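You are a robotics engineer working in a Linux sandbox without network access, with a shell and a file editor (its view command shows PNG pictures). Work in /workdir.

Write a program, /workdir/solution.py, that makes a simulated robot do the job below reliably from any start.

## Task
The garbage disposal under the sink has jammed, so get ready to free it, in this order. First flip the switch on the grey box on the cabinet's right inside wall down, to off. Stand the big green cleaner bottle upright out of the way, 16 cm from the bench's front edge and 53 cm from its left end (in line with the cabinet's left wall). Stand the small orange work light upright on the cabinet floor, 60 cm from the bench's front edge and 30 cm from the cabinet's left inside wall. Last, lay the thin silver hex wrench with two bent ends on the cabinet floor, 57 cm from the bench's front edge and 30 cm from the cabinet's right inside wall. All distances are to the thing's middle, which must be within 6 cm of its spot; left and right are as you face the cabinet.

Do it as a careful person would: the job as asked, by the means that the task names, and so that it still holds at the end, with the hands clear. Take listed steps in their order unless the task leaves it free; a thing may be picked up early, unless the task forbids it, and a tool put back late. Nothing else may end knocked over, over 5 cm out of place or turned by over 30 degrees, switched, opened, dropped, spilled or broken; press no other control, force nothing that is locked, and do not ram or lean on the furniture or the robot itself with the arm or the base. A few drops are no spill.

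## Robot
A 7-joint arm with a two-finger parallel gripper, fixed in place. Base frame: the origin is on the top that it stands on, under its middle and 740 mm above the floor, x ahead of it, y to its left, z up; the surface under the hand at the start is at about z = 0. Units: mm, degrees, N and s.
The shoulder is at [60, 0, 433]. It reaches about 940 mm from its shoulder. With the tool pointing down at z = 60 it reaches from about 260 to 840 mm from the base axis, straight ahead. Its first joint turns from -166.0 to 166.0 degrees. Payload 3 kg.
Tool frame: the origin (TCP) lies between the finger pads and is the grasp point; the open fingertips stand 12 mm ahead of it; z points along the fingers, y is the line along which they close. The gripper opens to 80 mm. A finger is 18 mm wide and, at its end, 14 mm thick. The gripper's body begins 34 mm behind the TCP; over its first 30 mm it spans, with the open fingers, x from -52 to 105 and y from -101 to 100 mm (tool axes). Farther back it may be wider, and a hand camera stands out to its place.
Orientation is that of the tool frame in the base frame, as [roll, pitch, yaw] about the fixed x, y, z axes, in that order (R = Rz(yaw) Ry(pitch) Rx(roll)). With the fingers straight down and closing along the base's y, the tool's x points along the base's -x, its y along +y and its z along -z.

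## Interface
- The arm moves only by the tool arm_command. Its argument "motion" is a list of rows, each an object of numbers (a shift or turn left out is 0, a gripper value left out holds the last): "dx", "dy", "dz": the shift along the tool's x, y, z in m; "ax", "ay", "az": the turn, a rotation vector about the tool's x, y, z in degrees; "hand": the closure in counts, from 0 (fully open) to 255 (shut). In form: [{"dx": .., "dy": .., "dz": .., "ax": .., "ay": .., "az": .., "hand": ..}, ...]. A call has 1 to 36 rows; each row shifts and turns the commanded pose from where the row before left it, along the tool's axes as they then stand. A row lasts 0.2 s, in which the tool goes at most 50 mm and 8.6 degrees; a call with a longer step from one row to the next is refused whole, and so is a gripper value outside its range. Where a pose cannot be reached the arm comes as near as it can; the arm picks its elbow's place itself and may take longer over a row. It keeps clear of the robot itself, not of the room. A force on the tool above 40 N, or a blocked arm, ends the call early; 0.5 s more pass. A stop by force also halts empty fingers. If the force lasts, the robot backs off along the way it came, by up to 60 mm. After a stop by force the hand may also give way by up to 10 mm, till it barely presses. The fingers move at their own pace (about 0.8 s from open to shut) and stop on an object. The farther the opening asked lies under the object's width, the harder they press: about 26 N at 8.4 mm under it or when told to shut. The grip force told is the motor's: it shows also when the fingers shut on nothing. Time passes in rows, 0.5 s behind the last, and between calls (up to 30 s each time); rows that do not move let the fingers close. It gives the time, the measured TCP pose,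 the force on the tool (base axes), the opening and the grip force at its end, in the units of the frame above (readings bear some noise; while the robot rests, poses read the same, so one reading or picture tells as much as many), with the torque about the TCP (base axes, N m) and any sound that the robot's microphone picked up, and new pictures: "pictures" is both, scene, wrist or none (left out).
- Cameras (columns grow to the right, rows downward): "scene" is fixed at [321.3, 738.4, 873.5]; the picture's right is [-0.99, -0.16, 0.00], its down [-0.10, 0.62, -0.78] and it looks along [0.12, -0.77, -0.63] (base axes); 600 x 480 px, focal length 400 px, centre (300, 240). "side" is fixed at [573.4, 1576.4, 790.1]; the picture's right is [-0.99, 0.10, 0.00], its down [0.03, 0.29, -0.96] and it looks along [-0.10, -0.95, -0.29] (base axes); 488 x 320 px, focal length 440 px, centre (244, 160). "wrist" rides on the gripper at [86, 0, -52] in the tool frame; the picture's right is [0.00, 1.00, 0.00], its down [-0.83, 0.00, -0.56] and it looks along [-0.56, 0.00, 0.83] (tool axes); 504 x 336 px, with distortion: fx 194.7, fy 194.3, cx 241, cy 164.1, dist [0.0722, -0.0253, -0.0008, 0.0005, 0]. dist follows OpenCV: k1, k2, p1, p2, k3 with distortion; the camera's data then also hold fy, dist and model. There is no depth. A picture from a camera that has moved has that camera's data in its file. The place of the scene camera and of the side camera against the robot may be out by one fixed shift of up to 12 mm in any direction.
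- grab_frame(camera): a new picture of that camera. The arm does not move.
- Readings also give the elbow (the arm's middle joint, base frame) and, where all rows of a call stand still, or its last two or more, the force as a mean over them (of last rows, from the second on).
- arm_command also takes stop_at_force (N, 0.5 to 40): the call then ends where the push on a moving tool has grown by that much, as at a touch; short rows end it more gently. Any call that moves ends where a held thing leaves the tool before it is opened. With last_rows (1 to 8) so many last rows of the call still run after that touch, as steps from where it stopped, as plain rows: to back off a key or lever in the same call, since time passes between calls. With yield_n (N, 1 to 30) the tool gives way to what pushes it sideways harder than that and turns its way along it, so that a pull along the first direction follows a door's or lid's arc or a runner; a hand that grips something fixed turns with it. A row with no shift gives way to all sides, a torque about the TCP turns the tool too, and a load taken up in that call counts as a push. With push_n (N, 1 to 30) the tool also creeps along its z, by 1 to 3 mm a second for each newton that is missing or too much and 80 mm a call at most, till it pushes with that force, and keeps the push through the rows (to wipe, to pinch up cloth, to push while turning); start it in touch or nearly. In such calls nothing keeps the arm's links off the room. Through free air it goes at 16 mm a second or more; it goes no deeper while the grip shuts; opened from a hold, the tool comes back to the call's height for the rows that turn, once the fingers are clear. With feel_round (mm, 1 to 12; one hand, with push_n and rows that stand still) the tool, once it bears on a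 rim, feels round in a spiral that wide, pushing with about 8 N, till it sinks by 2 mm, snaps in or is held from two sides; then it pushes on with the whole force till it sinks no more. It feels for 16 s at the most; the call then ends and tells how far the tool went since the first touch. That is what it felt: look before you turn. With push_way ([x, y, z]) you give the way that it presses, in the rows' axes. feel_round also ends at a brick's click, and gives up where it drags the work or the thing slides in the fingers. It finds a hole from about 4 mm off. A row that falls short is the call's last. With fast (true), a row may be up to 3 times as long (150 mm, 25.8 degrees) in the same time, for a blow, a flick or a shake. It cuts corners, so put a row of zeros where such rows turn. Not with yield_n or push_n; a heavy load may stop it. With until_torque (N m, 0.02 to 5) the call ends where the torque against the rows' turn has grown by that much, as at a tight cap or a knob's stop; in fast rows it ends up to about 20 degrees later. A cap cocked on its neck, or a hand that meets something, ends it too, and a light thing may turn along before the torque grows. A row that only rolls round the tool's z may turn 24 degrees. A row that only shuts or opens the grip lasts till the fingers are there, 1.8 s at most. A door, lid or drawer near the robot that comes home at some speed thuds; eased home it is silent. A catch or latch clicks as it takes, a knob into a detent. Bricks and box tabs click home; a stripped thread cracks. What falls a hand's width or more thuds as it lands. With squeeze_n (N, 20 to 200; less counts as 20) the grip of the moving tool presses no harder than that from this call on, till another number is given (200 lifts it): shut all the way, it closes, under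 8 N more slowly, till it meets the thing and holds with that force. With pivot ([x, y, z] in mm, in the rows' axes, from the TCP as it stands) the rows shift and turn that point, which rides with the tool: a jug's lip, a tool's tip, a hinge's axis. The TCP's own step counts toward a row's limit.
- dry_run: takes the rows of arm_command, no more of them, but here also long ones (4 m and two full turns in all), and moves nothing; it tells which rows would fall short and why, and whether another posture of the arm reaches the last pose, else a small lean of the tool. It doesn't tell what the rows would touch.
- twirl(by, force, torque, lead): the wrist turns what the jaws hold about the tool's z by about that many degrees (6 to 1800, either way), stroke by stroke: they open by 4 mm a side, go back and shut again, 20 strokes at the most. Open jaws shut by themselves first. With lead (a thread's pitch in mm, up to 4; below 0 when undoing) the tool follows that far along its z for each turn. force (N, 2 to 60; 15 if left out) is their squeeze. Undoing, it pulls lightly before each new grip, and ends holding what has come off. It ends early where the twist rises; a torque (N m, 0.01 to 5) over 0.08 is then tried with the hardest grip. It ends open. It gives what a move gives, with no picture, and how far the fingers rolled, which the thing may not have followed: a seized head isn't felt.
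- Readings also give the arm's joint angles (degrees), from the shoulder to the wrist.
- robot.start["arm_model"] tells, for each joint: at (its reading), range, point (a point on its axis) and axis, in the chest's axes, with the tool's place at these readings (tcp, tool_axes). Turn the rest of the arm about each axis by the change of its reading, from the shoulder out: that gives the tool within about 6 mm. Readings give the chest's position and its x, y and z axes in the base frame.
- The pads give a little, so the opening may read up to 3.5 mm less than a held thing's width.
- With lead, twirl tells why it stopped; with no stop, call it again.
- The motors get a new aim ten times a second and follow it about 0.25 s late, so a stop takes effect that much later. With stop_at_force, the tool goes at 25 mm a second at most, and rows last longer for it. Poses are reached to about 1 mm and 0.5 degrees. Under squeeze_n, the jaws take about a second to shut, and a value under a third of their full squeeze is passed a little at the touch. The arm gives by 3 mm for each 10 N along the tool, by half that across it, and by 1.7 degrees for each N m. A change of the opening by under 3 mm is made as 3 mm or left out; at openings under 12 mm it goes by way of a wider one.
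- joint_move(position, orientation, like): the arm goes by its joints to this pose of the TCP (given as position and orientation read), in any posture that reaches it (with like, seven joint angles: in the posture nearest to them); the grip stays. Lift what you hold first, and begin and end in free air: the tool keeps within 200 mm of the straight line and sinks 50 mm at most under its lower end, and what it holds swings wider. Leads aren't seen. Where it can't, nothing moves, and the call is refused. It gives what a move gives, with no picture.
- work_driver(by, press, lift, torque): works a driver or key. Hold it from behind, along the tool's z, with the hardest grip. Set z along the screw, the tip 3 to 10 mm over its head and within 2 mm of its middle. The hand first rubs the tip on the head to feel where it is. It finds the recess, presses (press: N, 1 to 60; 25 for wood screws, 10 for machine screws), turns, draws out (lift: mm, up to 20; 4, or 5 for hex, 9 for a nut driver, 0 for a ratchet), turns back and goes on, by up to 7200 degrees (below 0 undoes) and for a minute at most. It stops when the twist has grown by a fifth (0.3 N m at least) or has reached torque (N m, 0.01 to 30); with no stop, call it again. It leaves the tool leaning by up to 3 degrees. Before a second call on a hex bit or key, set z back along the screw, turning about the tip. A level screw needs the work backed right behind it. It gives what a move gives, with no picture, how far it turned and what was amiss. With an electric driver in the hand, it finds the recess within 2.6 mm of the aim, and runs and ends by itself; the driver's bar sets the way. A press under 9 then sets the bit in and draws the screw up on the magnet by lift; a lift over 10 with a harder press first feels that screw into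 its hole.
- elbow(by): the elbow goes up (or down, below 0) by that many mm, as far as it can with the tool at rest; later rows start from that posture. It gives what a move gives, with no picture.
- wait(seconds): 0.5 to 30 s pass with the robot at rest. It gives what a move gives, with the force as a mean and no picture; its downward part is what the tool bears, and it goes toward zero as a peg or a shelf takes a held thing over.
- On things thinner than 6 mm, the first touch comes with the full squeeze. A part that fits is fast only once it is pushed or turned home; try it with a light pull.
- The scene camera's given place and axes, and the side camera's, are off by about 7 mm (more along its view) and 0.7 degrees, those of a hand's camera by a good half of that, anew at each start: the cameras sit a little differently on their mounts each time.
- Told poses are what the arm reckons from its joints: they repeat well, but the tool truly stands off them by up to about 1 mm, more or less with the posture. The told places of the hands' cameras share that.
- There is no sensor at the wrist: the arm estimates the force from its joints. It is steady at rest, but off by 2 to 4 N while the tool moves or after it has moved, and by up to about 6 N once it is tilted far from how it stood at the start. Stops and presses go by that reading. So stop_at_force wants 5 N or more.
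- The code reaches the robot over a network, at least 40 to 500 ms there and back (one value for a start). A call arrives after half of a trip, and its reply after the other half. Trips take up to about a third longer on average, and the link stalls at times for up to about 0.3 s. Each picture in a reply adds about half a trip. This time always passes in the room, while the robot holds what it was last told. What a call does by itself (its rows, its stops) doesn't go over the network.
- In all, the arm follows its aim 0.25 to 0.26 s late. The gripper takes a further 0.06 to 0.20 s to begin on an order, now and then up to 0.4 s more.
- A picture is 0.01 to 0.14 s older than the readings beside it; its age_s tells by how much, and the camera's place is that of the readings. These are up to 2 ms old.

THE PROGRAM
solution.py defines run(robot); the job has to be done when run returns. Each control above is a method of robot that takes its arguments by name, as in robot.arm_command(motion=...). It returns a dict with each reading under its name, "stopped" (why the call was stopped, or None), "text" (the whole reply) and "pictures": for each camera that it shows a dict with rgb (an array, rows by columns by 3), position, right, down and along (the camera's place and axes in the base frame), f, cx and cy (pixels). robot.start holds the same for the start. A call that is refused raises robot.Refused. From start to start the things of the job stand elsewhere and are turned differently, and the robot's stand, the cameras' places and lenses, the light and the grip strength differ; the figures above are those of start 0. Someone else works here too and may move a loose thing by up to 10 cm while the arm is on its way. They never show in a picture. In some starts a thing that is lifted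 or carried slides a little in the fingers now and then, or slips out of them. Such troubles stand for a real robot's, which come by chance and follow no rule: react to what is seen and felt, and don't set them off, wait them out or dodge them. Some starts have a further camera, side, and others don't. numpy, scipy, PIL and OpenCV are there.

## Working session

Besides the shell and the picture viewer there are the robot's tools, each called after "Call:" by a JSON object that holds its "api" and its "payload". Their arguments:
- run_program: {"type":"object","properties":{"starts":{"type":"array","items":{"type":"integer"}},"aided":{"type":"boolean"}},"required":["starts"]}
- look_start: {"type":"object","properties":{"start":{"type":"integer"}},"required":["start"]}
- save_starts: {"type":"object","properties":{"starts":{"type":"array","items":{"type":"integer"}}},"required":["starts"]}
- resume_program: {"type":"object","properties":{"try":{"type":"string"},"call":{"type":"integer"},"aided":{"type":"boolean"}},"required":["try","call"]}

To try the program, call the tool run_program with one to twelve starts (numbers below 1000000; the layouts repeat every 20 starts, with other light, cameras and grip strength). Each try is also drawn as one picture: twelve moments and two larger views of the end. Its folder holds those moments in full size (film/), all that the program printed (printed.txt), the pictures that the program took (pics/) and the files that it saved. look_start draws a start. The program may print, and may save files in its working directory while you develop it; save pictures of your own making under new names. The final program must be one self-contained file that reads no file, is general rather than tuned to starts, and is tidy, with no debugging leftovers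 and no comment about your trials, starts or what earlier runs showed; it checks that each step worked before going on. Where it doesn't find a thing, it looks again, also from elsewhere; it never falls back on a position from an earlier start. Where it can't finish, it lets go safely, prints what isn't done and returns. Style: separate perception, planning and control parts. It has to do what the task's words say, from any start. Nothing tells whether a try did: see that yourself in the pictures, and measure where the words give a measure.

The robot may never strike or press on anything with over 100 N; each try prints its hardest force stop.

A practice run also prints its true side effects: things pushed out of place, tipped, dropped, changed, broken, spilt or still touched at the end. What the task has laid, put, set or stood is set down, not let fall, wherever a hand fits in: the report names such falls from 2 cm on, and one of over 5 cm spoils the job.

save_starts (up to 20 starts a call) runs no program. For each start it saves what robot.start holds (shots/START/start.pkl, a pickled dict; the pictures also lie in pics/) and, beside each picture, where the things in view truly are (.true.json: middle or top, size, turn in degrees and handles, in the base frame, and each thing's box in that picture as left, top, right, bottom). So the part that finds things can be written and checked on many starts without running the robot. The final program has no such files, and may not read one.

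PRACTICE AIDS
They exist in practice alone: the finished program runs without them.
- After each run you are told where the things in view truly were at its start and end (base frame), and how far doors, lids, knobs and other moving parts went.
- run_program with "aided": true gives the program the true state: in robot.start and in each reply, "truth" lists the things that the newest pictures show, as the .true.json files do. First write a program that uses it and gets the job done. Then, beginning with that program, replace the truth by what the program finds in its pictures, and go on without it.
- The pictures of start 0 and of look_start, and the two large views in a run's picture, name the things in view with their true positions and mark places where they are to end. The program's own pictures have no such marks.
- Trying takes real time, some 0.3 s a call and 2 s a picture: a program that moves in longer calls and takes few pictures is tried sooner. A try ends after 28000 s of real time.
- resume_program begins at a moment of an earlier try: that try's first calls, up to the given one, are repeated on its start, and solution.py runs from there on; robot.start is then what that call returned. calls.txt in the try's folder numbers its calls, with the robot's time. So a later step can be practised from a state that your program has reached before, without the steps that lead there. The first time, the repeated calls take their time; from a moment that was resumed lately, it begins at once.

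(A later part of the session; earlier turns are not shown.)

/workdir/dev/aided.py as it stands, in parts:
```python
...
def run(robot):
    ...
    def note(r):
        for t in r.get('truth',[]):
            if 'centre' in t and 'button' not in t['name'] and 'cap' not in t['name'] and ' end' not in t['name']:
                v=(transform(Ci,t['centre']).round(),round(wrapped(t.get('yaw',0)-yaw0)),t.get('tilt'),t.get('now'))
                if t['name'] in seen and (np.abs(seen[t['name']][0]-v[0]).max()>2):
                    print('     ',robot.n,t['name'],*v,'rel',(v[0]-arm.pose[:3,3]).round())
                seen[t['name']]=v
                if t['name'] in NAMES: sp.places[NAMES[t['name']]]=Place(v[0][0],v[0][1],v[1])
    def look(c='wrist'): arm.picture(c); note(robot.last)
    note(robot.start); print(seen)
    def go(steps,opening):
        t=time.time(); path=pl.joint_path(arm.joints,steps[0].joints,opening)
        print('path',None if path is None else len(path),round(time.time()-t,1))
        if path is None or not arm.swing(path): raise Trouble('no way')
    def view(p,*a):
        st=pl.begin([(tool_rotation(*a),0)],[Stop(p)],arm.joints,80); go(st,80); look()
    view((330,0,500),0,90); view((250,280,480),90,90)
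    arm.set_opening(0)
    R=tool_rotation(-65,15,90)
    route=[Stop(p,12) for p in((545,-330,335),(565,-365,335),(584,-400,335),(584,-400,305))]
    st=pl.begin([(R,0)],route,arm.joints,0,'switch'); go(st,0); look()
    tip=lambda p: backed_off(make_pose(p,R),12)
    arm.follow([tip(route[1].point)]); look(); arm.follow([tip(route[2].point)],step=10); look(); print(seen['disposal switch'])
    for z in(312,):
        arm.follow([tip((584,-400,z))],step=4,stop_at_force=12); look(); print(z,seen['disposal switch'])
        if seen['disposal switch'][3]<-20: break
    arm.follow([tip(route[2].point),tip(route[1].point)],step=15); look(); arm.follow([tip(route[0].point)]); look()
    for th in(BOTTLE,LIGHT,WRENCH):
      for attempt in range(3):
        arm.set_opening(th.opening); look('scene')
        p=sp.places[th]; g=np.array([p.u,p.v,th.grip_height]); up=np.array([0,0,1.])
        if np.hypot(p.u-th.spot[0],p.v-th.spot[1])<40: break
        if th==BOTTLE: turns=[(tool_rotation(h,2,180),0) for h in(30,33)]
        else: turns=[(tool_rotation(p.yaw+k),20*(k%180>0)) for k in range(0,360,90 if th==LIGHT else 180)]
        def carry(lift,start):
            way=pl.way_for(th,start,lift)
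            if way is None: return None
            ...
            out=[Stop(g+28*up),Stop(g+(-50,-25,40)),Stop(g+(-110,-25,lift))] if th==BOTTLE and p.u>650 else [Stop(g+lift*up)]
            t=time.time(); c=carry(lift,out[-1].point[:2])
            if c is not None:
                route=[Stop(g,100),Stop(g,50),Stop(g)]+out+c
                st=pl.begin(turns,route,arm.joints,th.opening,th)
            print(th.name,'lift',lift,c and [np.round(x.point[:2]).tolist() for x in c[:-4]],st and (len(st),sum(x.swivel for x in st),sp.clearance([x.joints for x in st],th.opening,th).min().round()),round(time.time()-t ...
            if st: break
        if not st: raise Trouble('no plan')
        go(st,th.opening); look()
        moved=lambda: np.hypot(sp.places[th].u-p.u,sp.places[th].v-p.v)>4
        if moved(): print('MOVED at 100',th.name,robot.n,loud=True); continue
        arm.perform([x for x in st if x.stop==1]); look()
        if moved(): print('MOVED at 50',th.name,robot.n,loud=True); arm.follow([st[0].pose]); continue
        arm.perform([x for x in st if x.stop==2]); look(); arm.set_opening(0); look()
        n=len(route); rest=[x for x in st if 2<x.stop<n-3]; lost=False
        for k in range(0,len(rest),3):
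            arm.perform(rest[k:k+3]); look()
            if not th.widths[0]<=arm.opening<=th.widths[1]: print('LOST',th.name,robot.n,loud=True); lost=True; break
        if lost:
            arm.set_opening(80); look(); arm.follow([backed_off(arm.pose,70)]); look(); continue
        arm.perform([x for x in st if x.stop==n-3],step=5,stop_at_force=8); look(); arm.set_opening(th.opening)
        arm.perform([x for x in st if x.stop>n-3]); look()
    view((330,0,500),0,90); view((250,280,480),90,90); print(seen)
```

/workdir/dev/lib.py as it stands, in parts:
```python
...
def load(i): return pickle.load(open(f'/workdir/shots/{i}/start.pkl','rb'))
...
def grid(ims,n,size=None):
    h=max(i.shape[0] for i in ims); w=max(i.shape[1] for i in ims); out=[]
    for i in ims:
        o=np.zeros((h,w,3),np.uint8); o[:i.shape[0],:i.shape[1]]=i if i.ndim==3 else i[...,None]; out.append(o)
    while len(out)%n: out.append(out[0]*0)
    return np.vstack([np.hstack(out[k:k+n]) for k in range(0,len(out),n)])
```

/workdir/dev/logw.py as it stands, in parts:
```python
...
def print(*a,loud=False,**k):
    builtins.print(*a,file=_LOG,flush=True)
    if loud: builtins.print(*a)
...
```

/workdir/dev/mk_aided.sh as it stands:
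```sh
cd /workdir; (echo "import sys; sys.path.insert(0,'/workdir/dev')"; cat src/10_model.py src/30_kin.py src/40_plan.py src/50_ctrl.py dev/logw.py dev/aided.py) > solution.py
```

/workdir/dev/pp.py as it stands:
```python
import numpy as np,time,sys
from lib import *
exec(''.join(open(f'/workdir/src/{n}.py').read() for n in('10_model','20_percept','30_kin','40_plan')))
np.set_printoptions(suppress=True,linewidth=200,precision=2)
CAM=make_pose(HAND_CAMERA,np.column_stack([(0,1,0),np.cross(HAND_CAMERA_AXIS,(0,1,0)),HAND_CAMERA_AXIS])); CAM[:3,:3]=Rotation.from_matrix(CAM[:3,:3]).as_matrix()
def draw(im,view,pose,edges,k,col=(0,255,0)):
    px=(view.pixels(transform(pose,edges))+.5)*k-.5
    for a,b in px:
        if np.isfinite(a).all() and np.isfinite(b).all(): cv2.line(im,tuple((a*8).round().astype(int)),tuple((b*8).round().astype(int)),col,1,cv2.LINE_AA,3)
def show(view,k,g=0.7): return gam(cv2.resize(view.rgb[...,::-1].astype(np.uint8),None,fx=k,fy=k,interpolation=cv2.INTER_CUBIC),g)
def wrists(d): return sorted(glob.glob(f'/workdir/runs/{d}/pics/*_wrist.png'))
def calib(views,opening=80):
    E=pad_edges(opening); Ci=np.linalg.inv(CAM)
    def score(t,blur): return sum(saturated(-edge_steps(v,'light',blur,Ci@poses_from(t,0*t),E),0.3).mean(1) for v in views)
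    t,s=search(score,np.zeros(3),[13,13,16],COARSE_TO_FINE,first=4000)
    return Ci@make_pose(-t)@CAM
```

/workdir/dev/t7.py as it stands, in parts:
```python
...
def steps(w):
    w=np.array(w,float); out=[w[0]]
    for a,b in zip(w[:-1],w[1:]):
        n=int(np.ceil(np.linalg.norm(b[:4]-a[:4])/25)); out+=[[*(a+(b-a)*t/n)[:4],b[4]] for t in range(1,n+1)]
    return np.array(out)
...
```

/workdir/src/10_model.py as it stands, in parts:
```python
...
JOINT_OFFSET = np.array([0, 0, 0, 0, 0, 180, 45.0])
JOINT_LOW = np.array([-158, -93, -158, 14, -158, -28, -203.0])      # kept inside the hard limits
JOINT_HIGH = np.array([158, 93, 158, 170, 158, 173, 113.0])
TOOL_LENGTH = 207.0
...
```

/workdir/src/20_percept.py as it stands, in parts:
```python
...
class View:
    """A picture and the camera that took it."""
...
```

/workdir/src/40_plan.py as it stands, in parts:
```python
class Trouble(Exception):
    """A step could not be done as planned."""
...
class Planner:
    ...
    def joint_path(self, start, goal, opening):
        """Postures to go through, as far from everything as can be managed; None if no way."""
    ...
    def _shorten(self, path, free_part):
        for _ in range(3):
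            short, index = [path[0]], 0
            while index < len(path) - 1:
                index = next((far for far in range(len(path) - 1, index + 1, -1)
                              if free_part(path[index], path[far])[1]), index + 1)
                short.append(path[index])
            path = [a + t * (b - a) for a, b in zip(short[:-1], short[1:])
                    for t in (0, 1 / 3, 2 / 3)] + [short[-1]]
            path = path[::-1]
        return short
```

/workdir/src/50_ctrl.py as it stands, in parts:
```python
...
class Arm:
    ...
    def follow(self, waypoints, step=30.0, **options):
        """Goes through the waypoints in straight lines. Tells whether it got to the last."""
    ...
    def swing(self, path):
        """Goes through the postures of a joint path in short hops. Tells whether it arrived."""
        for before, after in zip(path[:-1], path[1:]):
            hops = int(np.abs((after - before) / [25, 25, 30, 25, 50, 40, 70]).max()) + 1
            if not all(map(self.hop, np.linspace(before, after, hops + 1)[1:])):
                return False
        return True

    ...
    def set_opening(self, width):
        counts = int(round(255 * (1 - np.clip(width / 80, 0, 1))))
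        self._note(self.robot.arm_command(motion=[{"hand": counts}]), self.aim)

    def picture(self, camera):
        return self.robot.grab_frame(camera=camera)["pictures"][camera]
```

View /workdir/viz/a.png

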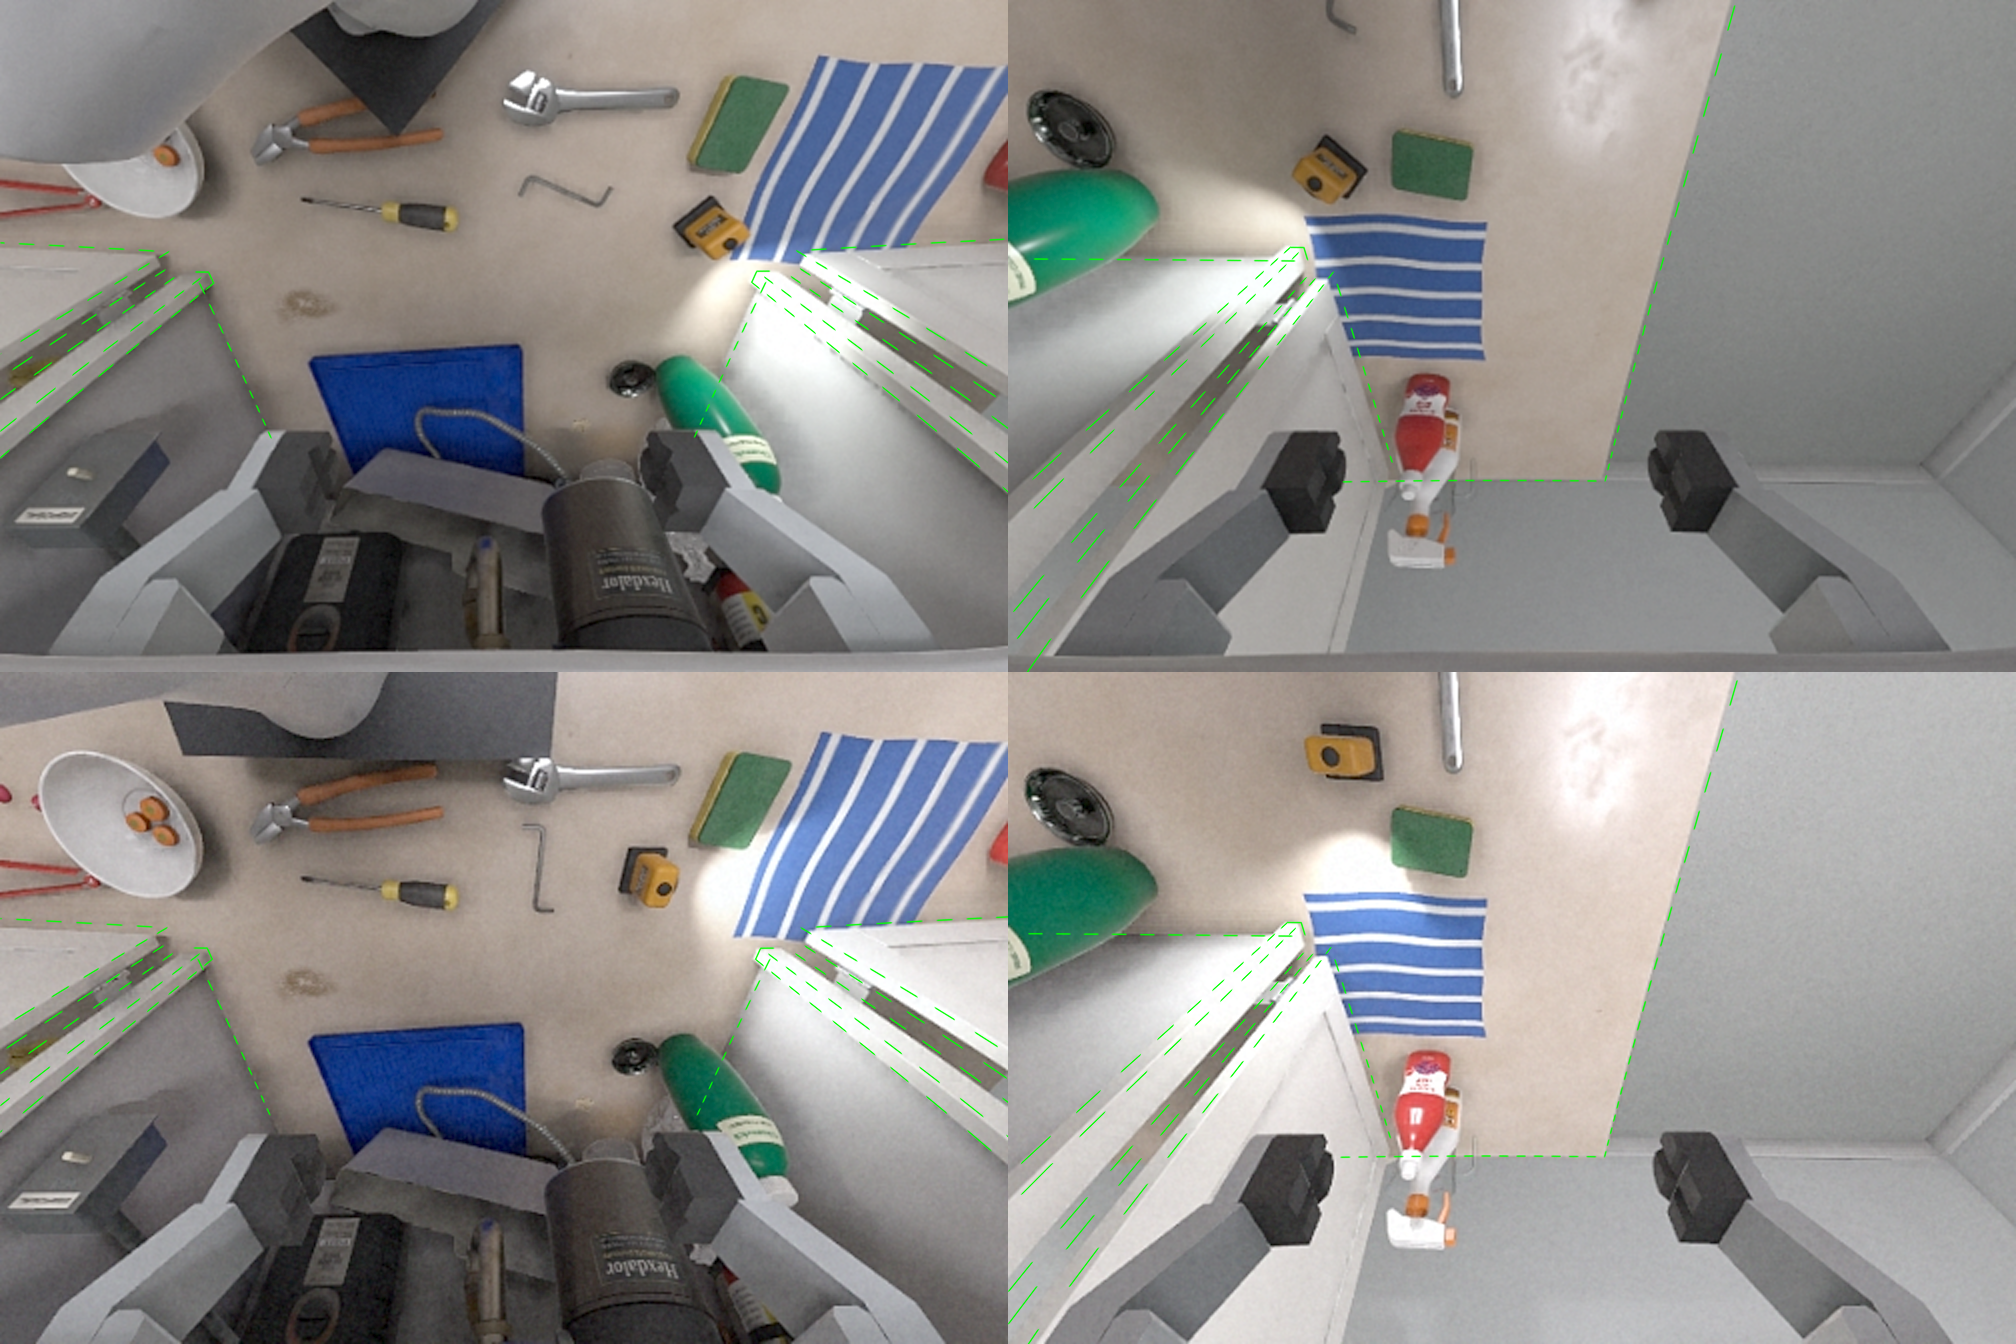

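```bash
cd /workdir; python3 - <<'E'
s=open('src/10_model.py').read()
s=s.replace("[-158, -93, -158,","[-158, -80, -158,").replace("[158, 93, 158,","[158, 80, 158,")
open('src/10_model.py','w').write(s)
s=open('dev/aided.py').read()
s=s.replace("def look(c='wrist'): arm.picture(c); note(robot.last)","""import pickle; rec=[]
    def look(c='wrist',tag=''):
        p=arm.picture(c); note(robot.last)
        if c=='wrist': rec.append(dict(tag=tag,seen=dict(seen),now=[t['name'] for t in robot.last['truth']],opening=arm.opening,joints=arm.joints,pos=p['position'] if p else None)); pickle.dump(rec,open('rec.pkl','wb'))""")
s=s.replace("go(st,80); look()","go(st,80); look(tag='view')").replace("go(st,0); look()","go(st,0); look(tag='sw0')").replace("arm.follow([tip(route[1].point)]); look(); arm.follow([tip(route[2].point)],step=10); look();","arm.follow([tip(route[1].point)]); look(tag='sw1'); arm.follow([tip(route[2].point)],step=10);")
s=s.replace("stop_at_force=12); look();","stop_at_force=12);").replace("step=15); look(); arm.follow([tip(route[0].point)]); look()","step=15); look(tag='sw2'); arm.follow([tip(route[0].point)]); look(tag='sw3')")
s=s.replace("go(st,th.opening); look()","go(st,th.opening); look(tag='hover '+th.name)").replace("x.stop==1]); look()","x.stop==1]); look(tag='near '+th.name)").replace("x.stop==2]); look(); arm.set_opening(0); look()","x.stop==2]); arm.set_opening(0); look(tag='grip '+th.name)")
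s=s.replace("range(0,len(rest),3)","range(0,len(rest),5)").replace("rest[k:k+3]","rest[k:k+5]").replace("x.stop>n-3]); look()","x.stop>n-3]); look(tag='after '+th.name)").replace("stop_at_force=8); look();","stop_at_force=8);")
s=s.replace("""        t=time.time(); path=pl.joint_path(arm.joints,steps[0].joints,opening)
        print('path',None if path is None else len(path),round(time.time()-t,1))
        if path is None or not arm.swing(path): raise Trouble('no way')""","""        for _ in range(3):
            t=time.time(); path=pl.joint_path(arm.joints,steps[0].joints,opening)
            print('path',None if path is None else len(path),round(time.time()-t,1))
            if path is not None and arm.swing(path): return
        raise Trouble('no way')""")
s=s.replace("print('     ',robot.n,t['name'],*v,","print('     ',robot.n,t['name'],*v,").replace("for attempt in range(3):","for attempt in range(5):")
open('dev/aided.py','w').write(s)
E
bash dev/mk_aided.sh; cd dev; python3 fake.py 2 2>&1 | tail -3; rm -f log.txt rec.pkl
```

```text
LOST hex wrench 220
LOST hex wrench 235
LOST hex wrench 250
```

Call:
{"api": "run_program", "payload": {"starts": [24,25,28,29,31,32,33,34,35,36], "aided": true}}

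```text
start 24: the program ran to its end; ended at 164 s after 122 calls; force stops 0; side effects: none; picture: runs/007_start24/film.png
truly, at the start (base frame, mm): disposal switch middle [467.0, -289.0, 306.0], turned to 25.0 degrees (shut -25.0, open 25.0); green cleaner bottle middle [602.0, 455.0, 138.0], turned 142.0 degrees; work light middle [256.0, 277.0, 41.0], turned 54.0 degrees; sink cabinet floor top [480.0, 0.0, 0.0], turned -90.0 degrees; offset hex wrench middle [270.0, 160.0, 3.0], turned -78.0 degrees
truly, at the end (base frame, mm): green cleaner bottle middle [44.0, 539.0, 138.0], turned -176.0 degrees; work light middle [480.0, 241.0, 41.0], turned 54.0 degrees; sink cabinet floor top [480.0, 0.0, 0.0], turned -90.0 degrees; offset hex wrench middle [450.0, -41.0, 3.0], turned -84.0 degrees; white bottle cap middle [44.0, 539.0, 270.0], turned -176.0 degrees
truly, parts that move: disposal switch turns from -25 (shut) to 25 (open) degrees: 25 at the start, -25 to 25 on the way, -25 at the end; work light button slides from 0 (shut) to 3 (open) mm: -0 at the start, -0 to -0 on the way, -0 at the end; tank temperature dial turns from -70 (shut) to 70 (open) degrees: 0 at the start, 0 to 0 on the way, 0 at the end; right cabinet door turns from 0 (shut) to 178 (open) degrees: 177 at the start, 177 to 177 on the way, 177 at the end; left cabinet door turns from 0 (shut) to 178 (open) degrees: 177 at the start, 177 to 177 on the way, 177 at the end; strap clasp turns from 0 (shut) to 90 (open) degrees: 0 at the start, 0 to 0 on the way, 0 at the end; extinguisher strap turns from 0 (shut) to 115 (open) degrees: 0 at the start, 0 to 0 on the way, 0 at the end; spray bottle trigger turns from 0 (shut) to 20 (open) degrees: -0 at the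 start, -0 to -0 on the way, -0 at the end

start 25: the program ran to its end; ended at 206 s after 143 calls; force stops 0; side effects: none; picture: runs/007_start25/film.png
truly, at the start (base frame, mm): green cleaner bottle middle [747.0, -104.0, 138.0], turned 97.0 degrees; work light middle [472.0, 17.0, 41.0], turned -150.0 degrees; sink cabinet floor top [339.0, -339.0, 0.0], turned -135.0 degrees; offset hex wrench middle [378.0, -5.0, 3.0], turned -45.0 degrees; white bottle cap middle [747.0, -104.0, 270.0], turned 97.0 degrees; work light button middle [472.0, 17.0, 85.0], slid to -0.0 (shut 0.0, open 3.0)
truly, at the end (base frame, mm): disposal switch middle [126.0, -535.0, 294.0], turned to -25.0 degrees (shut -25.0, open 25.0); green cleaner bottle middle [409.0, 353.0, 138.0], turned 96.0 degrees; work light middle [510.0, -169.0, 41.0], turned -162.0 degrees; sink cabinet floor top [339.0, -339.0, 0.0], turned -135.0 degrees; offset hex wrench middle [291.0, -347.0, 3.0], turned -45.0 degrees; white bottle cap middle [409.0, 353.0, 270.0], turned 96.0 degrees
truly, parts that move: work light button slides from 0 (shut) to 3 (open) mm: -0 at the start, -0 to -0 on the way, -0 at the end; disposal switch turns from -25 (shut) to 25 (open) degrees: 25 at the start, -25 to 25 on the way, -25 at the end; tank temperature dial turns from -70 (shut) to 70 (open) degrees: 0 at the start, 0 to 0 on the way, 0 at the end; right cabinet door turns from 0 (shut) to 178 (open) degrees: 177 at the start, 177 to 177 on the way, 177 at the end; left cabinet door turns from 0 (shut) to 178 (open) degrees: 177 at the start, 177 to 177 on the way, 177 at the end; strap clasp turns from 0 (shut) to 90 (open) degrees: 0 at the start, 0 to 0 on the way,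 0 at the end; extinguisher strap turns from 0 (shut) to 115 (open) degrees: 0 at the start, 0 to 0 on the way, 0 at the end; spray bottle trigger turns from 0 (shut) to 20 (open) degrees: -0 at the start, -0 to -0 on the way, -0 at the end
LOST cleaner bottle 38

start 28: the program ran to its end; ended at 136 s after 118 calls; force stops 0; side effects: none; picture: runs/007_start28/film.png
truly, at the start (base frame, mm): disposal switch middle [162.0, -499.0, 306.0], turned to 25.0 degrees (shut -25.0, open 25.0); green cleaner bottle middle [783.0, -68.0, 138.0], turned 97.0 degrees; work light middle [520.0, 40.0, 41.0], turned 4.0 degrees; sink cabinet floor top [375.0, -304.0, 0.0], turned -135.0 degrees; offset hex wrench middle [390.0, 1.0, 3.0], turned 153.0 degrees
truly, at the end (base frame, mm): disposal switch middle [162.0, -499.0, 294.0], turned to -25.0 degrees (shut -25.0, open 25.0); green cleaner bottle middle [439.0, 386.0, 138.0], turned 67.0 degrees; work light middle [545.0, -133.0, 41.0], turned 4.0 degrees; sink cabinet floor top [375.0, -304.0, 0.0], turned -135.0 degrees; offset hex wrench middle [327.0, -311.0, 3.0], turned 105.0 degrees; white bottle cap middle [439.0, 386.0, 270.0], turned 67.0 degrees
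truly, parts that move: disposal switch turns from -25 (shut) to 25 (open) degrees: 25 at the start, -25 to 25 on the way, -25 at the end; work light button slides from 0 (shut) to 3 (open) mm: -0 at the start, -0 to -0 on the way, -0 at the end; tank temperature dial turns from -70 (shut) to 70 (open) degrees: 0 at the start, 0 to 0 on the way, 0 at the end; right cabinet door turns from 0 (shut) to 178 (open) degrees: 177 at the start, 177 to 177 on the way, 177 at the end; left cabinet door turns from 0 (shut) to 178 (open) degrees: 177 at the start, 177 to 177 on the way, 177 at the end; strap clasp turns from 0 (shut) to 90 (open) degrees: 0 at the start, 0 to 0 on the way, 0 at the end; extinguisher strap turns from 0 (shut) to 115 (open) degrees: 0 at the start, 0 to 0 on the way, 0 at the end; spray bottle trigger turns from 0 (shut) to 20 (open) degrees: -0 at the start, -0 to -0 on the way, -0 at the end

start 29: the program ran to its end; ended at 162 s after 137 calls; force stops 0; side effects: none; picture: runs/007_start29/film.png
truly, at the start (base frame, mm): disposal switch middle [467.0, -239.0, 306.0], turned to 25.0 degrees (shut -25.0, open 25.0); green cleaner bottle middle [602.0, 505.0, 138.0], turned 142.0 degrees; bench front strip top [5.0, 150.0, 0.0], turned -90.0 degrees; work light middle [276.0, 272.0, 41.0], turned 136.0 degrees; sink cabinet floor top [480.0, 50.0, 0.0], turned -90.0 degrees; offset hex wrench middle [285.0, 167.0, 3.0], turned 176.0 degrees
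truly, at the end (base frame, mm): green cleaner bottle middle [40.0, 590.0, 138.0], turned 177.0 degrees; bench front strip top [5.0, 150.0, 0.0], turned -90.0 degrees; work light middle [479.0, 290.0, 41.0], turned 142.0 degrees; sink cabinet floor top [480.0, 50.0, 0.0], turned -90.0 degrees; offset hex wrench middle [450.0, 11.0, 3.0], turned 176.0 degrees; white bottle cap middle [40.0, 590.0, 270.0], turned 177.0 degrees
truly, parts that move: disposal switch turns from -25 (shut) to 25 (open) degrees: 25 at the start, -25 to 25 on the way, -25 at the end; work light button slides from 0 (shut) to 3 (open) mm: -0 at the start, -0 to -0 on the way, -0 at the end; tank temperature dial turns from -70 (shut) to 70 (open) degrees: 0 at the start, 0 to 0 on the way, 0 at the end; right cabinet door turns from 0 (shut) to 178 (open) degrees: 177 at the start, 177 to 177 on the way, 177 at the end; left cabinet door turns from 0 (shut) to 178 (open) degrees: 177 at the start, 177 to 177 on the way, 177 at the end; strap clasp turns from 0 (shut) to 90 (open) degrees: 0 at the start, 0 to 0 on the way, 0 at the end; extinguisher strap turns from 0 (shut) to 115 (open) degrees: 0 at the start, 0 to 0 on the way, 0 at the end; spray bottle trigger turns from 0 (shut) to 20 (open) degrees: -0 at the start, -0 to -0 on the way, -0 at the end
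LOST cleaner bottle 37

start 31: the program ran to its end; ended at 131 s after 115 calls; force stops 0; side effects: none; picture: runs/007_start31/film.png
truly, at the start (base frame, mm): green cleaner bottle middle [783.0, -68.0, 138.0], turned 97.0 degrees; work light middle [430.0, 47.0, 41.0], turned 139.0 degrees; sink cabinet floor top [375.0, -304.0, 0.0], turned -135.0 degrees; offset hex wrench middle [360.0, -33.0, 3.0], turned 69.0 degrees
truly, at the end (base frame, mm): green cleaner bottle middle [446.0, 390.0, 138.0], turned 91.0 degrees; work light middle [545.0, -135.0, 41.0], turned 139.0 degrees; sink cabinet floor top [375.0, -304.0, 0.0], turned -135.0 degrees; offset hex wrench middle [324.0, -310.0, 3.0], turned 69.0 degrees; white bottle cap middle [446.0, 390.0, 270.0], turned 91.0 degrees
truly, parts that move: disposal switch turns from -25 (shut) to 25 (open) degrees: 25 at the start, -24.9 to 25 on the way, -24.9 at the end; work light button slides from 0 (shut) to 3 (open) mm: -0 at the start, -0 to -0 on the way, -0 at the end; right cabinet door turns from 0 (shut) to 178 (open) degrees: 177 at the start, 177 to 177 on the way, 177 at the end; left cabinet door turns from 0 (shut) to 178 (open) degrees: 177 at the start, 177 to 177 on the way, 177 at the end; strap clasp turns from 0 (shut) to 90 (open) degrees: 0 at the start, 0 to 0 on the way, 0 at the end; extinguisher strap turns from 0 (shut) to 115 (open) degrees: 0 at the start, 0 to 0 on the way, 0 at the end; spray bottle trigger turns from 0 (shut) to 20 (open) degrees: -0 at the start, -0 to -0 on the way, -0 at the end

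start 32: the program ran to its end; ended at 210 s after 131 calls; force stops 0; side effects: none; picture: runs/007_start32/film.png
truly, at the start (base frame, mm): disposal switch middle [126.0, -535.0, 306.0], turned to 25.0 degrees (shut -25.0, open 25.0); green cleaner bottle middle [747.0, -104.0, 138.0], turned 97.0 degrees; work light middle [492.0, 33.0, 41.0], turned -131.0 degrees; sink cabinet floor top [339.0, -339.0, 0.0], turned -135.0 degrees; offset hex wrench middle [288.0, -85.0, 3.0], turned 40.0 degrees; white bottle cap middle [747.0, -104.0, 270.0], turned 97.0 degrees; work light button middle [492.0, 33.0, 85.0], slid to -0.0 (shut 0.0, open 3.0)
truly, at the end (base frame, mm): disposal switch middle [126.0, -535.0, 294.0], turned to -25.0 degrees (shut -25.0, open 25.0); green cleaner bottle middle [419.0, 356.0, 138.0], turned 29.0 degrees; work light middle [508.0, -170.0, 41.0], turned -155.0 degrees; sink cabinet floor top [339.0, -339.0, 0.0], turned -135.0 degrees; offset hex wrench middle [290.0, -346.0, 3.0], turned 64.0 degrees; white bottle cap middle [419.0, 356.0, 270.0], turned 29.0 degrees
truly, parts that move: disposal switch turns from -25 (shut) to 25 (open) degrees: 25 at the start, -25 to 25 on the way, -25 at the end; work light button slides from 0 (shut) to 3 (open) mm: -0 at the start, -0 to -0 on the way, -0 at the end; tank temperature dial turns from -70 (shut) to 70 (open) degrees: 0 at the start, 0 to 0 on the way, 0 at the end; right cabinet door turns from 0 (shut) to 178 (open) degrees: 177 at the start, 177 to 177 on the way, 177 at the end; cold stop valve turns from 0 (shut) to 90 (open) degrees: 90 at the start, 90 to 90 on the way, 90 at the end; left cabinet door turns from 0 (shut) to 178 (open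) degrees: 177 at the start, 177 to 177 on the way, 177 at the end; strap clasp turns from 0 (shut) to 90 (open) degrees: 0 at the start, 0 to 0 on the way, 0 at the end; extinguisher strap turns from 0 (shut) to 115 (open) degrees: 0 at the start, 0 to 0 on the way, 0 at the end

start 33: the program ran to its end; ended at 180 s after 119 calls; force stops 0; side effects: none; picture: runs/007_start33/film.png
truly, at the start (base frame, mm): green cleaner bottle middle [747.0, -104.0, 138.0], turned 97.0 degrees; bench front strip top [74.0, 67.0, 0.0], turned -135.0 degrees; work light middle [455.0, 18.0, 41.0], turned -53.0 degrees; sink cabinet floor top [339.0, -339.0, 0.0], turned -135.0 degrees; offset hex wrench middle [330.0, -30.0, 3.0], turned -143.0 degrees
truly, at the end (base frame, mm): green cleaner bottle middle [408.0, 347.0, 138.0], turned 98.0 degrees; bench front strip top [74.0, 67.0, 0.0], turned -135.0 degrees; work light middle [509.0, -167.0, 41.0], turned -53.0 degrees; sink cabinet floor top [339.0, -339.0, 0.0], turned -135.0 degrees; offset hex wrench middle [291.0, -346.0, 3.0], turned -149.0 degrees; white bottle cap middle [408.0, 347.0, 270.0], turned 98.0 degrees
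truly, parts that move: disposal switch turns from -25 (shut) to 25 (open) degrees: 25 at the start, -25 to 25 on the way, -25 at the end; work light button slides from 0 (shut) to 3 (open) mm: -0 at the start, -0 to -0 on the way, -0 at the end; tank temperature dial turns from -70 (shut) to 70 (open) degrees: 0 at the start, 0 to 0 on the way, 0 at the end; right cabinet door turns from 0 (shut) to 178 (open) degrees: 177 at the start, 177 to 177 on the way, 177 at the end; left cabinet door turns from 0 (shut) to 178 (open) degrees: 177 at the start, 177 to 177 on the way, 177 at the end; strap clasp turns from 0 (shut) to 90 (open) degrees: 0 at the start, 0 to 0 on the way, 0 at the end; extinguisher strap turns from 0 (shut) to 115 (open) degrees: 0 at the start, 0 to 0 on the way, 0 at the end; spray bottle trigger turns from 0 (shut) to 20 (open) degrees: -0 at the start, -0 to -0 on the way, -0 at the end

start 34: the program ran to its end; ended at 204 s after 128 calls; force stops 0; side effects: none; picture: runs/007_start34/film.png
truly, at the start (base frame, mm): disposal switch middle [126.0, -535.0, 306.0], turned to 25.0 degrees (shut -25.0, open 25.0); green cleaner bottle middle [747.0, -104.0, 138.0], turned 97.0 degrees; work light middle [483.0, 33.0, 41.0], turned 8.0 degrees; sink cabinet floor top [339.0, -339.0, 0.0], turned -135.0 degrees; offset hex wrench middle [299.0, -64.0, 3.0], turned -150.0 degrees; white bottle cap middle [747.0, -104.0, 270.0], turned 97.0 degrees; work light button middle [483.0, 33.0, 85.0], slid to -0.0 (shut 0.0, open 3.0)
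truly, at the end (base frame, mm): disposal switch middle [126.0, -535.0, 294.0], turned to -25.0 degrees (shut -25.0, open 25.0); green cleaner bottle middle [394.0, 358.0, 138.0], turned 38.0 degrees; work light middle [508.0, -169.0, 41.0], turned 8.0 degrees; sink cabinet floor top [339.0, -339.0, 0.0], turned -135.0 degrees; offset hex wrench middle [290.0, -346.0, 3.0], turned -120.0 degrees; white bottle cap middle [394.0, 358.0, 270.0], turned 38.0 degrees
truly, parts that move: disposal switch turns from -25 (shut) to 25 (open) degrees: 25 at the start, -25 to 25 on the way, -25 at the end; work light button slides from 0 (shut) to 3 (open) mm: -0 at the start, -0 to -0 on the way, -0 at the end; tank temperature dial turns from -70 (shut) to 70 (open) degrees: 0 at the start, 0 to 0 on the way, 0 at the end; right cabinet door turns from 0 (shut) to 178 (open) degrees: 177 at the start, 177 to 177 on the way, 177 at the end; left cabinet door turns from 0 (shut) to 178 (open) degrees: 177 at the start, 177 to 177 on the way, 177 at the end; strap clasp turns from 0 (shut) to 90 (open) degrees: 0 at the start, 0 to 0 on the way, 0 at the end; extinguisher strap turns from 0 (shut) to 115 (open) degrees: 0 at the start, 0 to 0 on the way, 0 at the end

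start 35: the program ran to its end; ended at 182 s after 125 calls; force stops 0; side effects: none; picture: runs/007_start35/film.png
truly, at the start (base frame, mm): disposal switch middle [467.0, -289.0, 306.0], turned to 25.0 degrees (shut -25.0, open 25.0); green cleaner bottle middle [602.0, 455.0, 138.0], turned 142.0 degrees; work light middle [344.0, 431.0, 41.0], turned 25.0 degrees; sink cabinet floor top [480.0, 0.0, 0.0], turned -90.0 degrees; offset hex wrench middle [277.0, 178.0, 3.0], turned -121.0 degrees
truly, at the end (base frame, mm): green cleaner bottle middle [39.0, 540.0, 138.0], turned -176.0 degrees; work light middle [480.0, 240.0, 41.0], turned 25.0 degrees; sink cabinet floor top [480.0, 0.0, 0.0], turned -90.0 degrees; offset hex wrench middle [451.0, -40.0, 3.0], turned -121.0 degrees; white bottle cap middle [39.0, 540.0, 270.0], turned -176.0 degrees
truly, parts that move: disposal switch turns from -25 (shut) to 25 (open) degrees: 25 at the start, -24.9 to 25 on the way, -24.9 at the end; work light button slides from 0 (shut) to 3 (open) mm: -0 at the start, -0 to -0 on the way, -0 at the end; tank temperature dial turns from -70 (shut) to 70 (open) degrees: 0 at the start, 0 to 0 on the way, 0 at the end; hot stop valve turns from 0 (shut) to 90 (open) degrees: 90 at the start, 90 to 90 on the way, 90 at the end; right cabinet door turns from 0 (shut) to 178 (open) degrees: 177 at the start, 177 to 177 on the way, 177 at the end; left cabinet door turns from 0 (shut) to 178 (open) degrees: 177 at the start, 177 to 177 on the way, 177 at the end; strap clasp turns from 0 (shut) to 90 (open) degrees: 0 at the start, 0 to 0 on the way, 0 at the end; extinguisher strap turns from 0 (shut) to 115 (open) degrees: 0 at the start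, 0 to 0 on the way, 0 at the end

start 36: the program ran to its end; ended at 188 s after 145 calls; force stops 0; side effects: none; picture: runs/007_start36/film.png
truly, at the start (base frame, mm): disposal switch middle [467.0, -289.0, 306.0], turned to 25.0 degrees (shut -25.0, open 25.0); green cleaner bottle middle [602.0, 455.0, 138.0], turned 142.0 degrees; work light middle [324.0, 353.0, 41.0], turned -140.0 degrees; sink cabinet floor top [480.0, 0.0, 0.0], turned -90.0 degrees; offset hex wrench middle [290.0, 181.0, 3.0], turned 89.0 degrees
truly, at the end (base frame, mm): green cleaner bottle middle [35.0, 543.0, 138.0], turned -175.0 degrees; work light middle [479.0, 239.0, 41.0], turned -138.0 degrees; sink cabinet floor top [480.0, 0.0, 0.0], turned -90.0 degrees; offset hex wrench middle [450.0, -40.0, 3.0], turned 89.0 degrees; white bottle cap middle [35.0, 543.0, 270.0], turned -175.0 degrees
truly, parts that move: disposal switch turns from -25 (shut) to 25 (open) degrees: 25 at the start, -25 to 25 on the way, -25 at the end; work light button slides from 0 (shut) to 3 (open) mm: -0 at the start, -0 to -0 on the way, -0 at the end; tank temperature dial turns from -70 (shut) to 70 (open) degrees: 0 at the start, 0 to 0 on the way, 0 at the end; right cabinet door turns from 0 (shut) to 178 (open) degrees: 177 at the start, 177 to 177 on the way, 177 at the end; left cabinet door turns from 0 (shut) to 178 (open) degrees: 177 at the start, 177 to 177 on the way, 177 at the end; strap clasp turns from 0 (shut) to 90 (open) degrees: 0 at the start, 0 to 0 on the way, 0 at the end; extinguisher strap turns from 0 (shut) to 115 (open) degrees: 0 at the start, 0 to 0 on the way, 0 at the end; spray bottle trigger turns from 0 (shut) to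 20 (open) degrees: -0 at the start, -0 to -0 on the way, -0 at the end
MOVED at 100 work light 73
LOST work light 84
```

```bash
cd /workdir; f(){ grep -av "^{" runs/007_start$1/log.txt | awk -v a=$2 -v b=$3 '{n=$1+0; if(n>0) last=n; if(last>=a && last<=b) print}' | sed 's/ q \[[^]]*\]//; s/green cleaner //; s/offset hex //; s/  */ /g' | cut -c1-330; }; f 25 26 48; echo; f 29 26 44; echo; f 36 66 96; for i in 24 28 31 32 33 34 35; do echo == $i; grep -a "^   " runs/007_start$i/log.txt | sed 's/.*\(bottle\|light\|wrench\|switch\) \[.*\] .* \([0-9]*\) None rel/\1 t\2/' | sed 's/bottle /b/;s/light /l/;s/wrench /w/; s/\.//g; s/-0/0/g; s/  */ /g; s/\[ /[/' | grep -v disposal | uniq | tr '\n' ' '; echo; done
```

```text
32 arm_c t 49.7 [678.7, 329.6, 272.0] F [1.3, 1.8, -0.1] w 72.3 0.1 
34 arm_c t 51.9 [722.5, 355.0, 269.8] F [1.2, 1.8, -0.1] w 72.3 0.1 
35 arm_c t 54.1 [722.0, 354.8, 270.2] F [1.4, 0.5, 0.1] w 41.9 30.0 
37 arm_c t 56.4 [690.9, 340.1, 305.5] F [1.2, 1.7, -1.6] w 0.0 24.8 ['stopped in row 6: the held thing left the tool; the commanded pose is now the measured one'] 
 38 bottle [712. 355. 138.] 142 0 None rel [ 21. 15. -168.]
 38 steel sink stopper [731. 270. 11.] -92 0 None rel [ 40. -70. -294.]
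LOST cleaner bottle 38
39 arm_c t 58.6 [690.8, 340.2, 305.2] F [1.0, 2.3, -0.3] w 79.7 0.2 
41 arm_c t 60.6 [629.6, 304.6, 307.9] F [2.0, 2.2, -1.8] w 79.7 0.0 
43 arm_c t 62.4 [630.1, 304.7, 307.8] F [2.0, 2.2, -1.6] w 71.7 0.1 
cleaner bottle lift 40 [[580.0, 320.0], [540.0, 320.0], [460.0, 360.0], [390.0, 380.0], [270.0, 440.0], [160.0, 440.0]] (42, np.int64(4), np.float64(18.0)) 1.7
path 2 0.0
47 arm_c t 68.0 [668.5, 330.4, 271.7] F [-0.5, 3.6, 0.2] w 71.7 0.0 

31 arm_c t 38.8 [678.3, 329.8, 271.6] F [-0.4, 1.2, 1.1] w 71.7 0.1 
33 arm_c t 40.5 [722.0, 354.9, 269.9] F [-0.7, 0.4, 0.7] w 71.7 0.1 
34 arm_c t 42.3 [722.3, 354.5, 269.8] F [-0.5, 0.2, 0.6] w 42.2 27.9 
36 arm_c t 43.9 [705.6, 347.0, 301.3] F [3.0, 0.0, -0.2] w 0.0 21.0 ['stopped in row 4: the held thing left the tool; the commanded pose is now the measured one'] 
LOST cleaner bottle 37
38 arm_c t 45.6 [705.6, 347.2, 301.4] F [3.1, -0.3, -0.2] w 80.0 0.1 
40 arm_c t 47.1 [644.9, 312.2, 303.7] F [2.1, 1.4, -0.7] w 80.0 0.0 
42 arm_c t 48.4 [644.9, 312.3, 303.7] F [2.1, 1.0, -0.7] w 72.0 0.2 
cleaner bottle lift 40 [[570.0, 310.0], [490.0, 310.0], [230.0, 440.0], [160.0, 440.0]] (42, np.int64(4), np.float64(15.0)) 1.0
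path 2 0.0

66 arm_c t 88.0 [138.8, 372.9, 332.5] F [6.6, 0.1, 0.4] w 80.0 0.0 
work light lift 40 [[540.0, 200.0], [600.0, 140.0]] (23, np.int64(0), np.float64(34.0)) 1.0
path 3 0.1
68 joint t 91.6 [307.0, 328.6, 297.9] F [6.2, 0.7, 1.7] w 80.0 0.0 [ 92. -1. -2. 159. -119. 64. -15.]
 73 work light [500. 181. 41.] -139 0 None rel [ 56. -72. -123.]
MOVED at 100 work light 73
74 arm_c t 101.4 [444.1, 253.5, 164.0] F [-0.1, 0.1, -0.8] w 80.0 0.0 
work light lift 40 [[580.0, 140.0], [600.0, 140.0]] (19, np.int64(0), np.float64(49.0)) 0.7
path 2 0.0
78 arm_c t 105.9 [500.2, 180.9, 114.2] F [0.3, -0.2, 0.0] w 80.0 0.1 
80 arm_c t 107.9 [499.9, 180.2, 63.8] F [0.4, 0.3, -0.6] w 80.0 0.0 
81 arm_c t 109.5 [499.6, 180.9, 63.6] F [-0.4, 1.0, -0.1] w 30.0 37.9 
83 arm_c t 112.3 [551.2, 154.4, 103.8] F [-0.7, -0.1, -1.4] w 0.0 27.6 ['stopped in row 10: the held thing left the tool; the commanded pose is now the measured one'] 
 84 work light [525. 172. 41.] -138 0 None rel [-26. 18. -63.]
LOST work light 84
85 arm_c t 114.5 [551.0, 154.5, 103.9] F [-0.6, 0.0, -1.5] w 80.0 0.0 
87 arm_c t 116.5 [550.9, 154.1, 173.3] F [0.3, 1.1, -2.5] w 80.0 0.0 
89 arm_c t 117.9 [551.1, 154.3, 174.0] F [0.1, 0.4, -1.7] w 80.0 0.0 
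work light lift 40 [[580.0, 140.0], [600.0, 140.0]] (18, np.int64(0), np.float64(41.0)) 0.7
path 2 0.0
93 arm_c t 122.0 [525.3, 171.9, 114.4] F [-1.0, 0.5, -1.3] w 80.0 0.1 
95 arm_c t 124.0 [525.1, 172.0, 64.5] F [-0.5, 0.4, -0.2] w 80.0 0.0 
96 arm_c t 125.5 [525.0, 171.7, 64.4] F [0.5, -0.5, -0.5] w 30.0 37.6 
== 24
bt0 [0 0 -132] bt0 [1 0 -132] bt0 [1 -1 -132] bt0 [0 0 -132] bt1 [2 -1 -131] bt0 [26 66 -194] lt0 [0 0 -22] lt0 [0 1 -22] lt0 [0 0 -23] lt0 [0 1 -103] wt0 [0 0 -10] wt0 [1 0 -10] wt0 [0 0 -10] wt0 [1 0 -10] wt0 [0 -1 -90] 
== 28
bt0 [-1 0 -133] bt0 [-2 0 -132] bt0 [0 0 -132] bt1 [-1 -2 -133] bt1 [0 -3 -132] bt1 [-2 -3 -132] bt0 [67 -7 -194] lt0 [-1 1 -23] lt0 [-1 1 -22] lt0 [-1 1 -23] lt0 [-1 1 -103] wt0 [-1 1 -10] wt0 [0 2 -10] wt0 [1 1 -10] wt0 [1 1 -90] 
== 31
bt0 [0 0 -132] bt0 [0 0 -133] bt0 [-1 1 -133] bt0 [-1 1 -132] bt0 [-1 0 -133] bt0 [63 29 -194] lt0 [0 0 -22] lt0 [-1 0 -22] lt0 [0 -1 -23] lt0 [1 0 -103] wt0 [0 0 -10] wt5 [-1 0 -10] wt0 [-2 0 -90] 
== 32
bt1 [-1 1 -132] bt1 [-2 3 -133] bt2 [0 4 -132] bt2 [2 3 -132] bt1 [2 2 -132] bt1 [3 2 -132] bt2 [3 3 -132] bt2 [2 4 -132] bt0 [57 -39 -194] lt0 [0 0 -23] lt0 [1 0 -23] lt0 [-1 0 -23] lt0 [0 -1 -103] wt0 [1 0 -10] wt0 [0 0 -10] wt0 [0 0 -90] 
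== 33
bt0 [0 0 -132] bt0 [1 -1 -132] bt1 [2 -2 -132] bt1 [2 -3 -131] bt2 [3 -3 -132] bt1 [3 -3 -132] bt0 [65 29 -194] lt0 [-1 -1 -23] lt0 [-1 0 -23] lt0 [-1 2 -103] wt0 [0 0 -10] wt0 [0 1 -10] wt0 [0 0 -10] wt0 [1 1 -90] 
== 34
bt1 [2 -1 -132] bt1 [1 -3 -133] bt1 [-1 -3 -132] bt1 [-2 -3 -132] bt1 [-3 -3 -133] bt1 [-2 -3 -133] bt2 [-3 -2 -133] bt2 [-5 -1 -132] bt2 [-4 0 -132] bt0 [38 -55 -194] lt1 [0 0 -23] lt1 [0 -1 -22] lt0 [0 -1 -23] lt0 [-1 0 -103] wt0 [1 0 -10] wt0 [0 0 -10] wt0 [0 0 -90] 
== 35
bt0 [-1 0 -133] bt0 [0 1 -132] bt1 [0 2 -132] bt0 [-1 1 -133] bt0 [-2 0 -132] bt0 [-1 -1 -132] bt0 [-1 0 -132] bt0 [0 0 -132] bt0 [21 67 -194] lt0 [0 0 -23] lt0 [0 0 -24] lt0 [0 0 -103] wt0 [-1 0 -10] wt0 [0 -1 -10] wt1 [0 0 -10] wt0 [0 0 -10] wt0 [1 0 -90] 
```

```bash
cd /workdir/dev; cat > p6.py <<'E'
from pp import *
ims=[]
for i in (1,3,4,5,9,10,12,15,16,17,18,19):
    for c in('scene','side'):
        v=View(load(i)['pictures'][c]); w=cv2.GaussianBlur(v.warmth,(0,0),2)
        im=cv2.applyColorMap(np.clip((w+.1)/.5*255,0,255).astype(np.uint8),cv2.COLORMAP_TURBO)
        ims.append(cv2.resize(im,(320,240),interpolation=cv2.INTER_AREA))
cv2.imwrite('../viz/a.png',grid(ims,6))
E
python3 p6.py
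```

```text
(no output)
```

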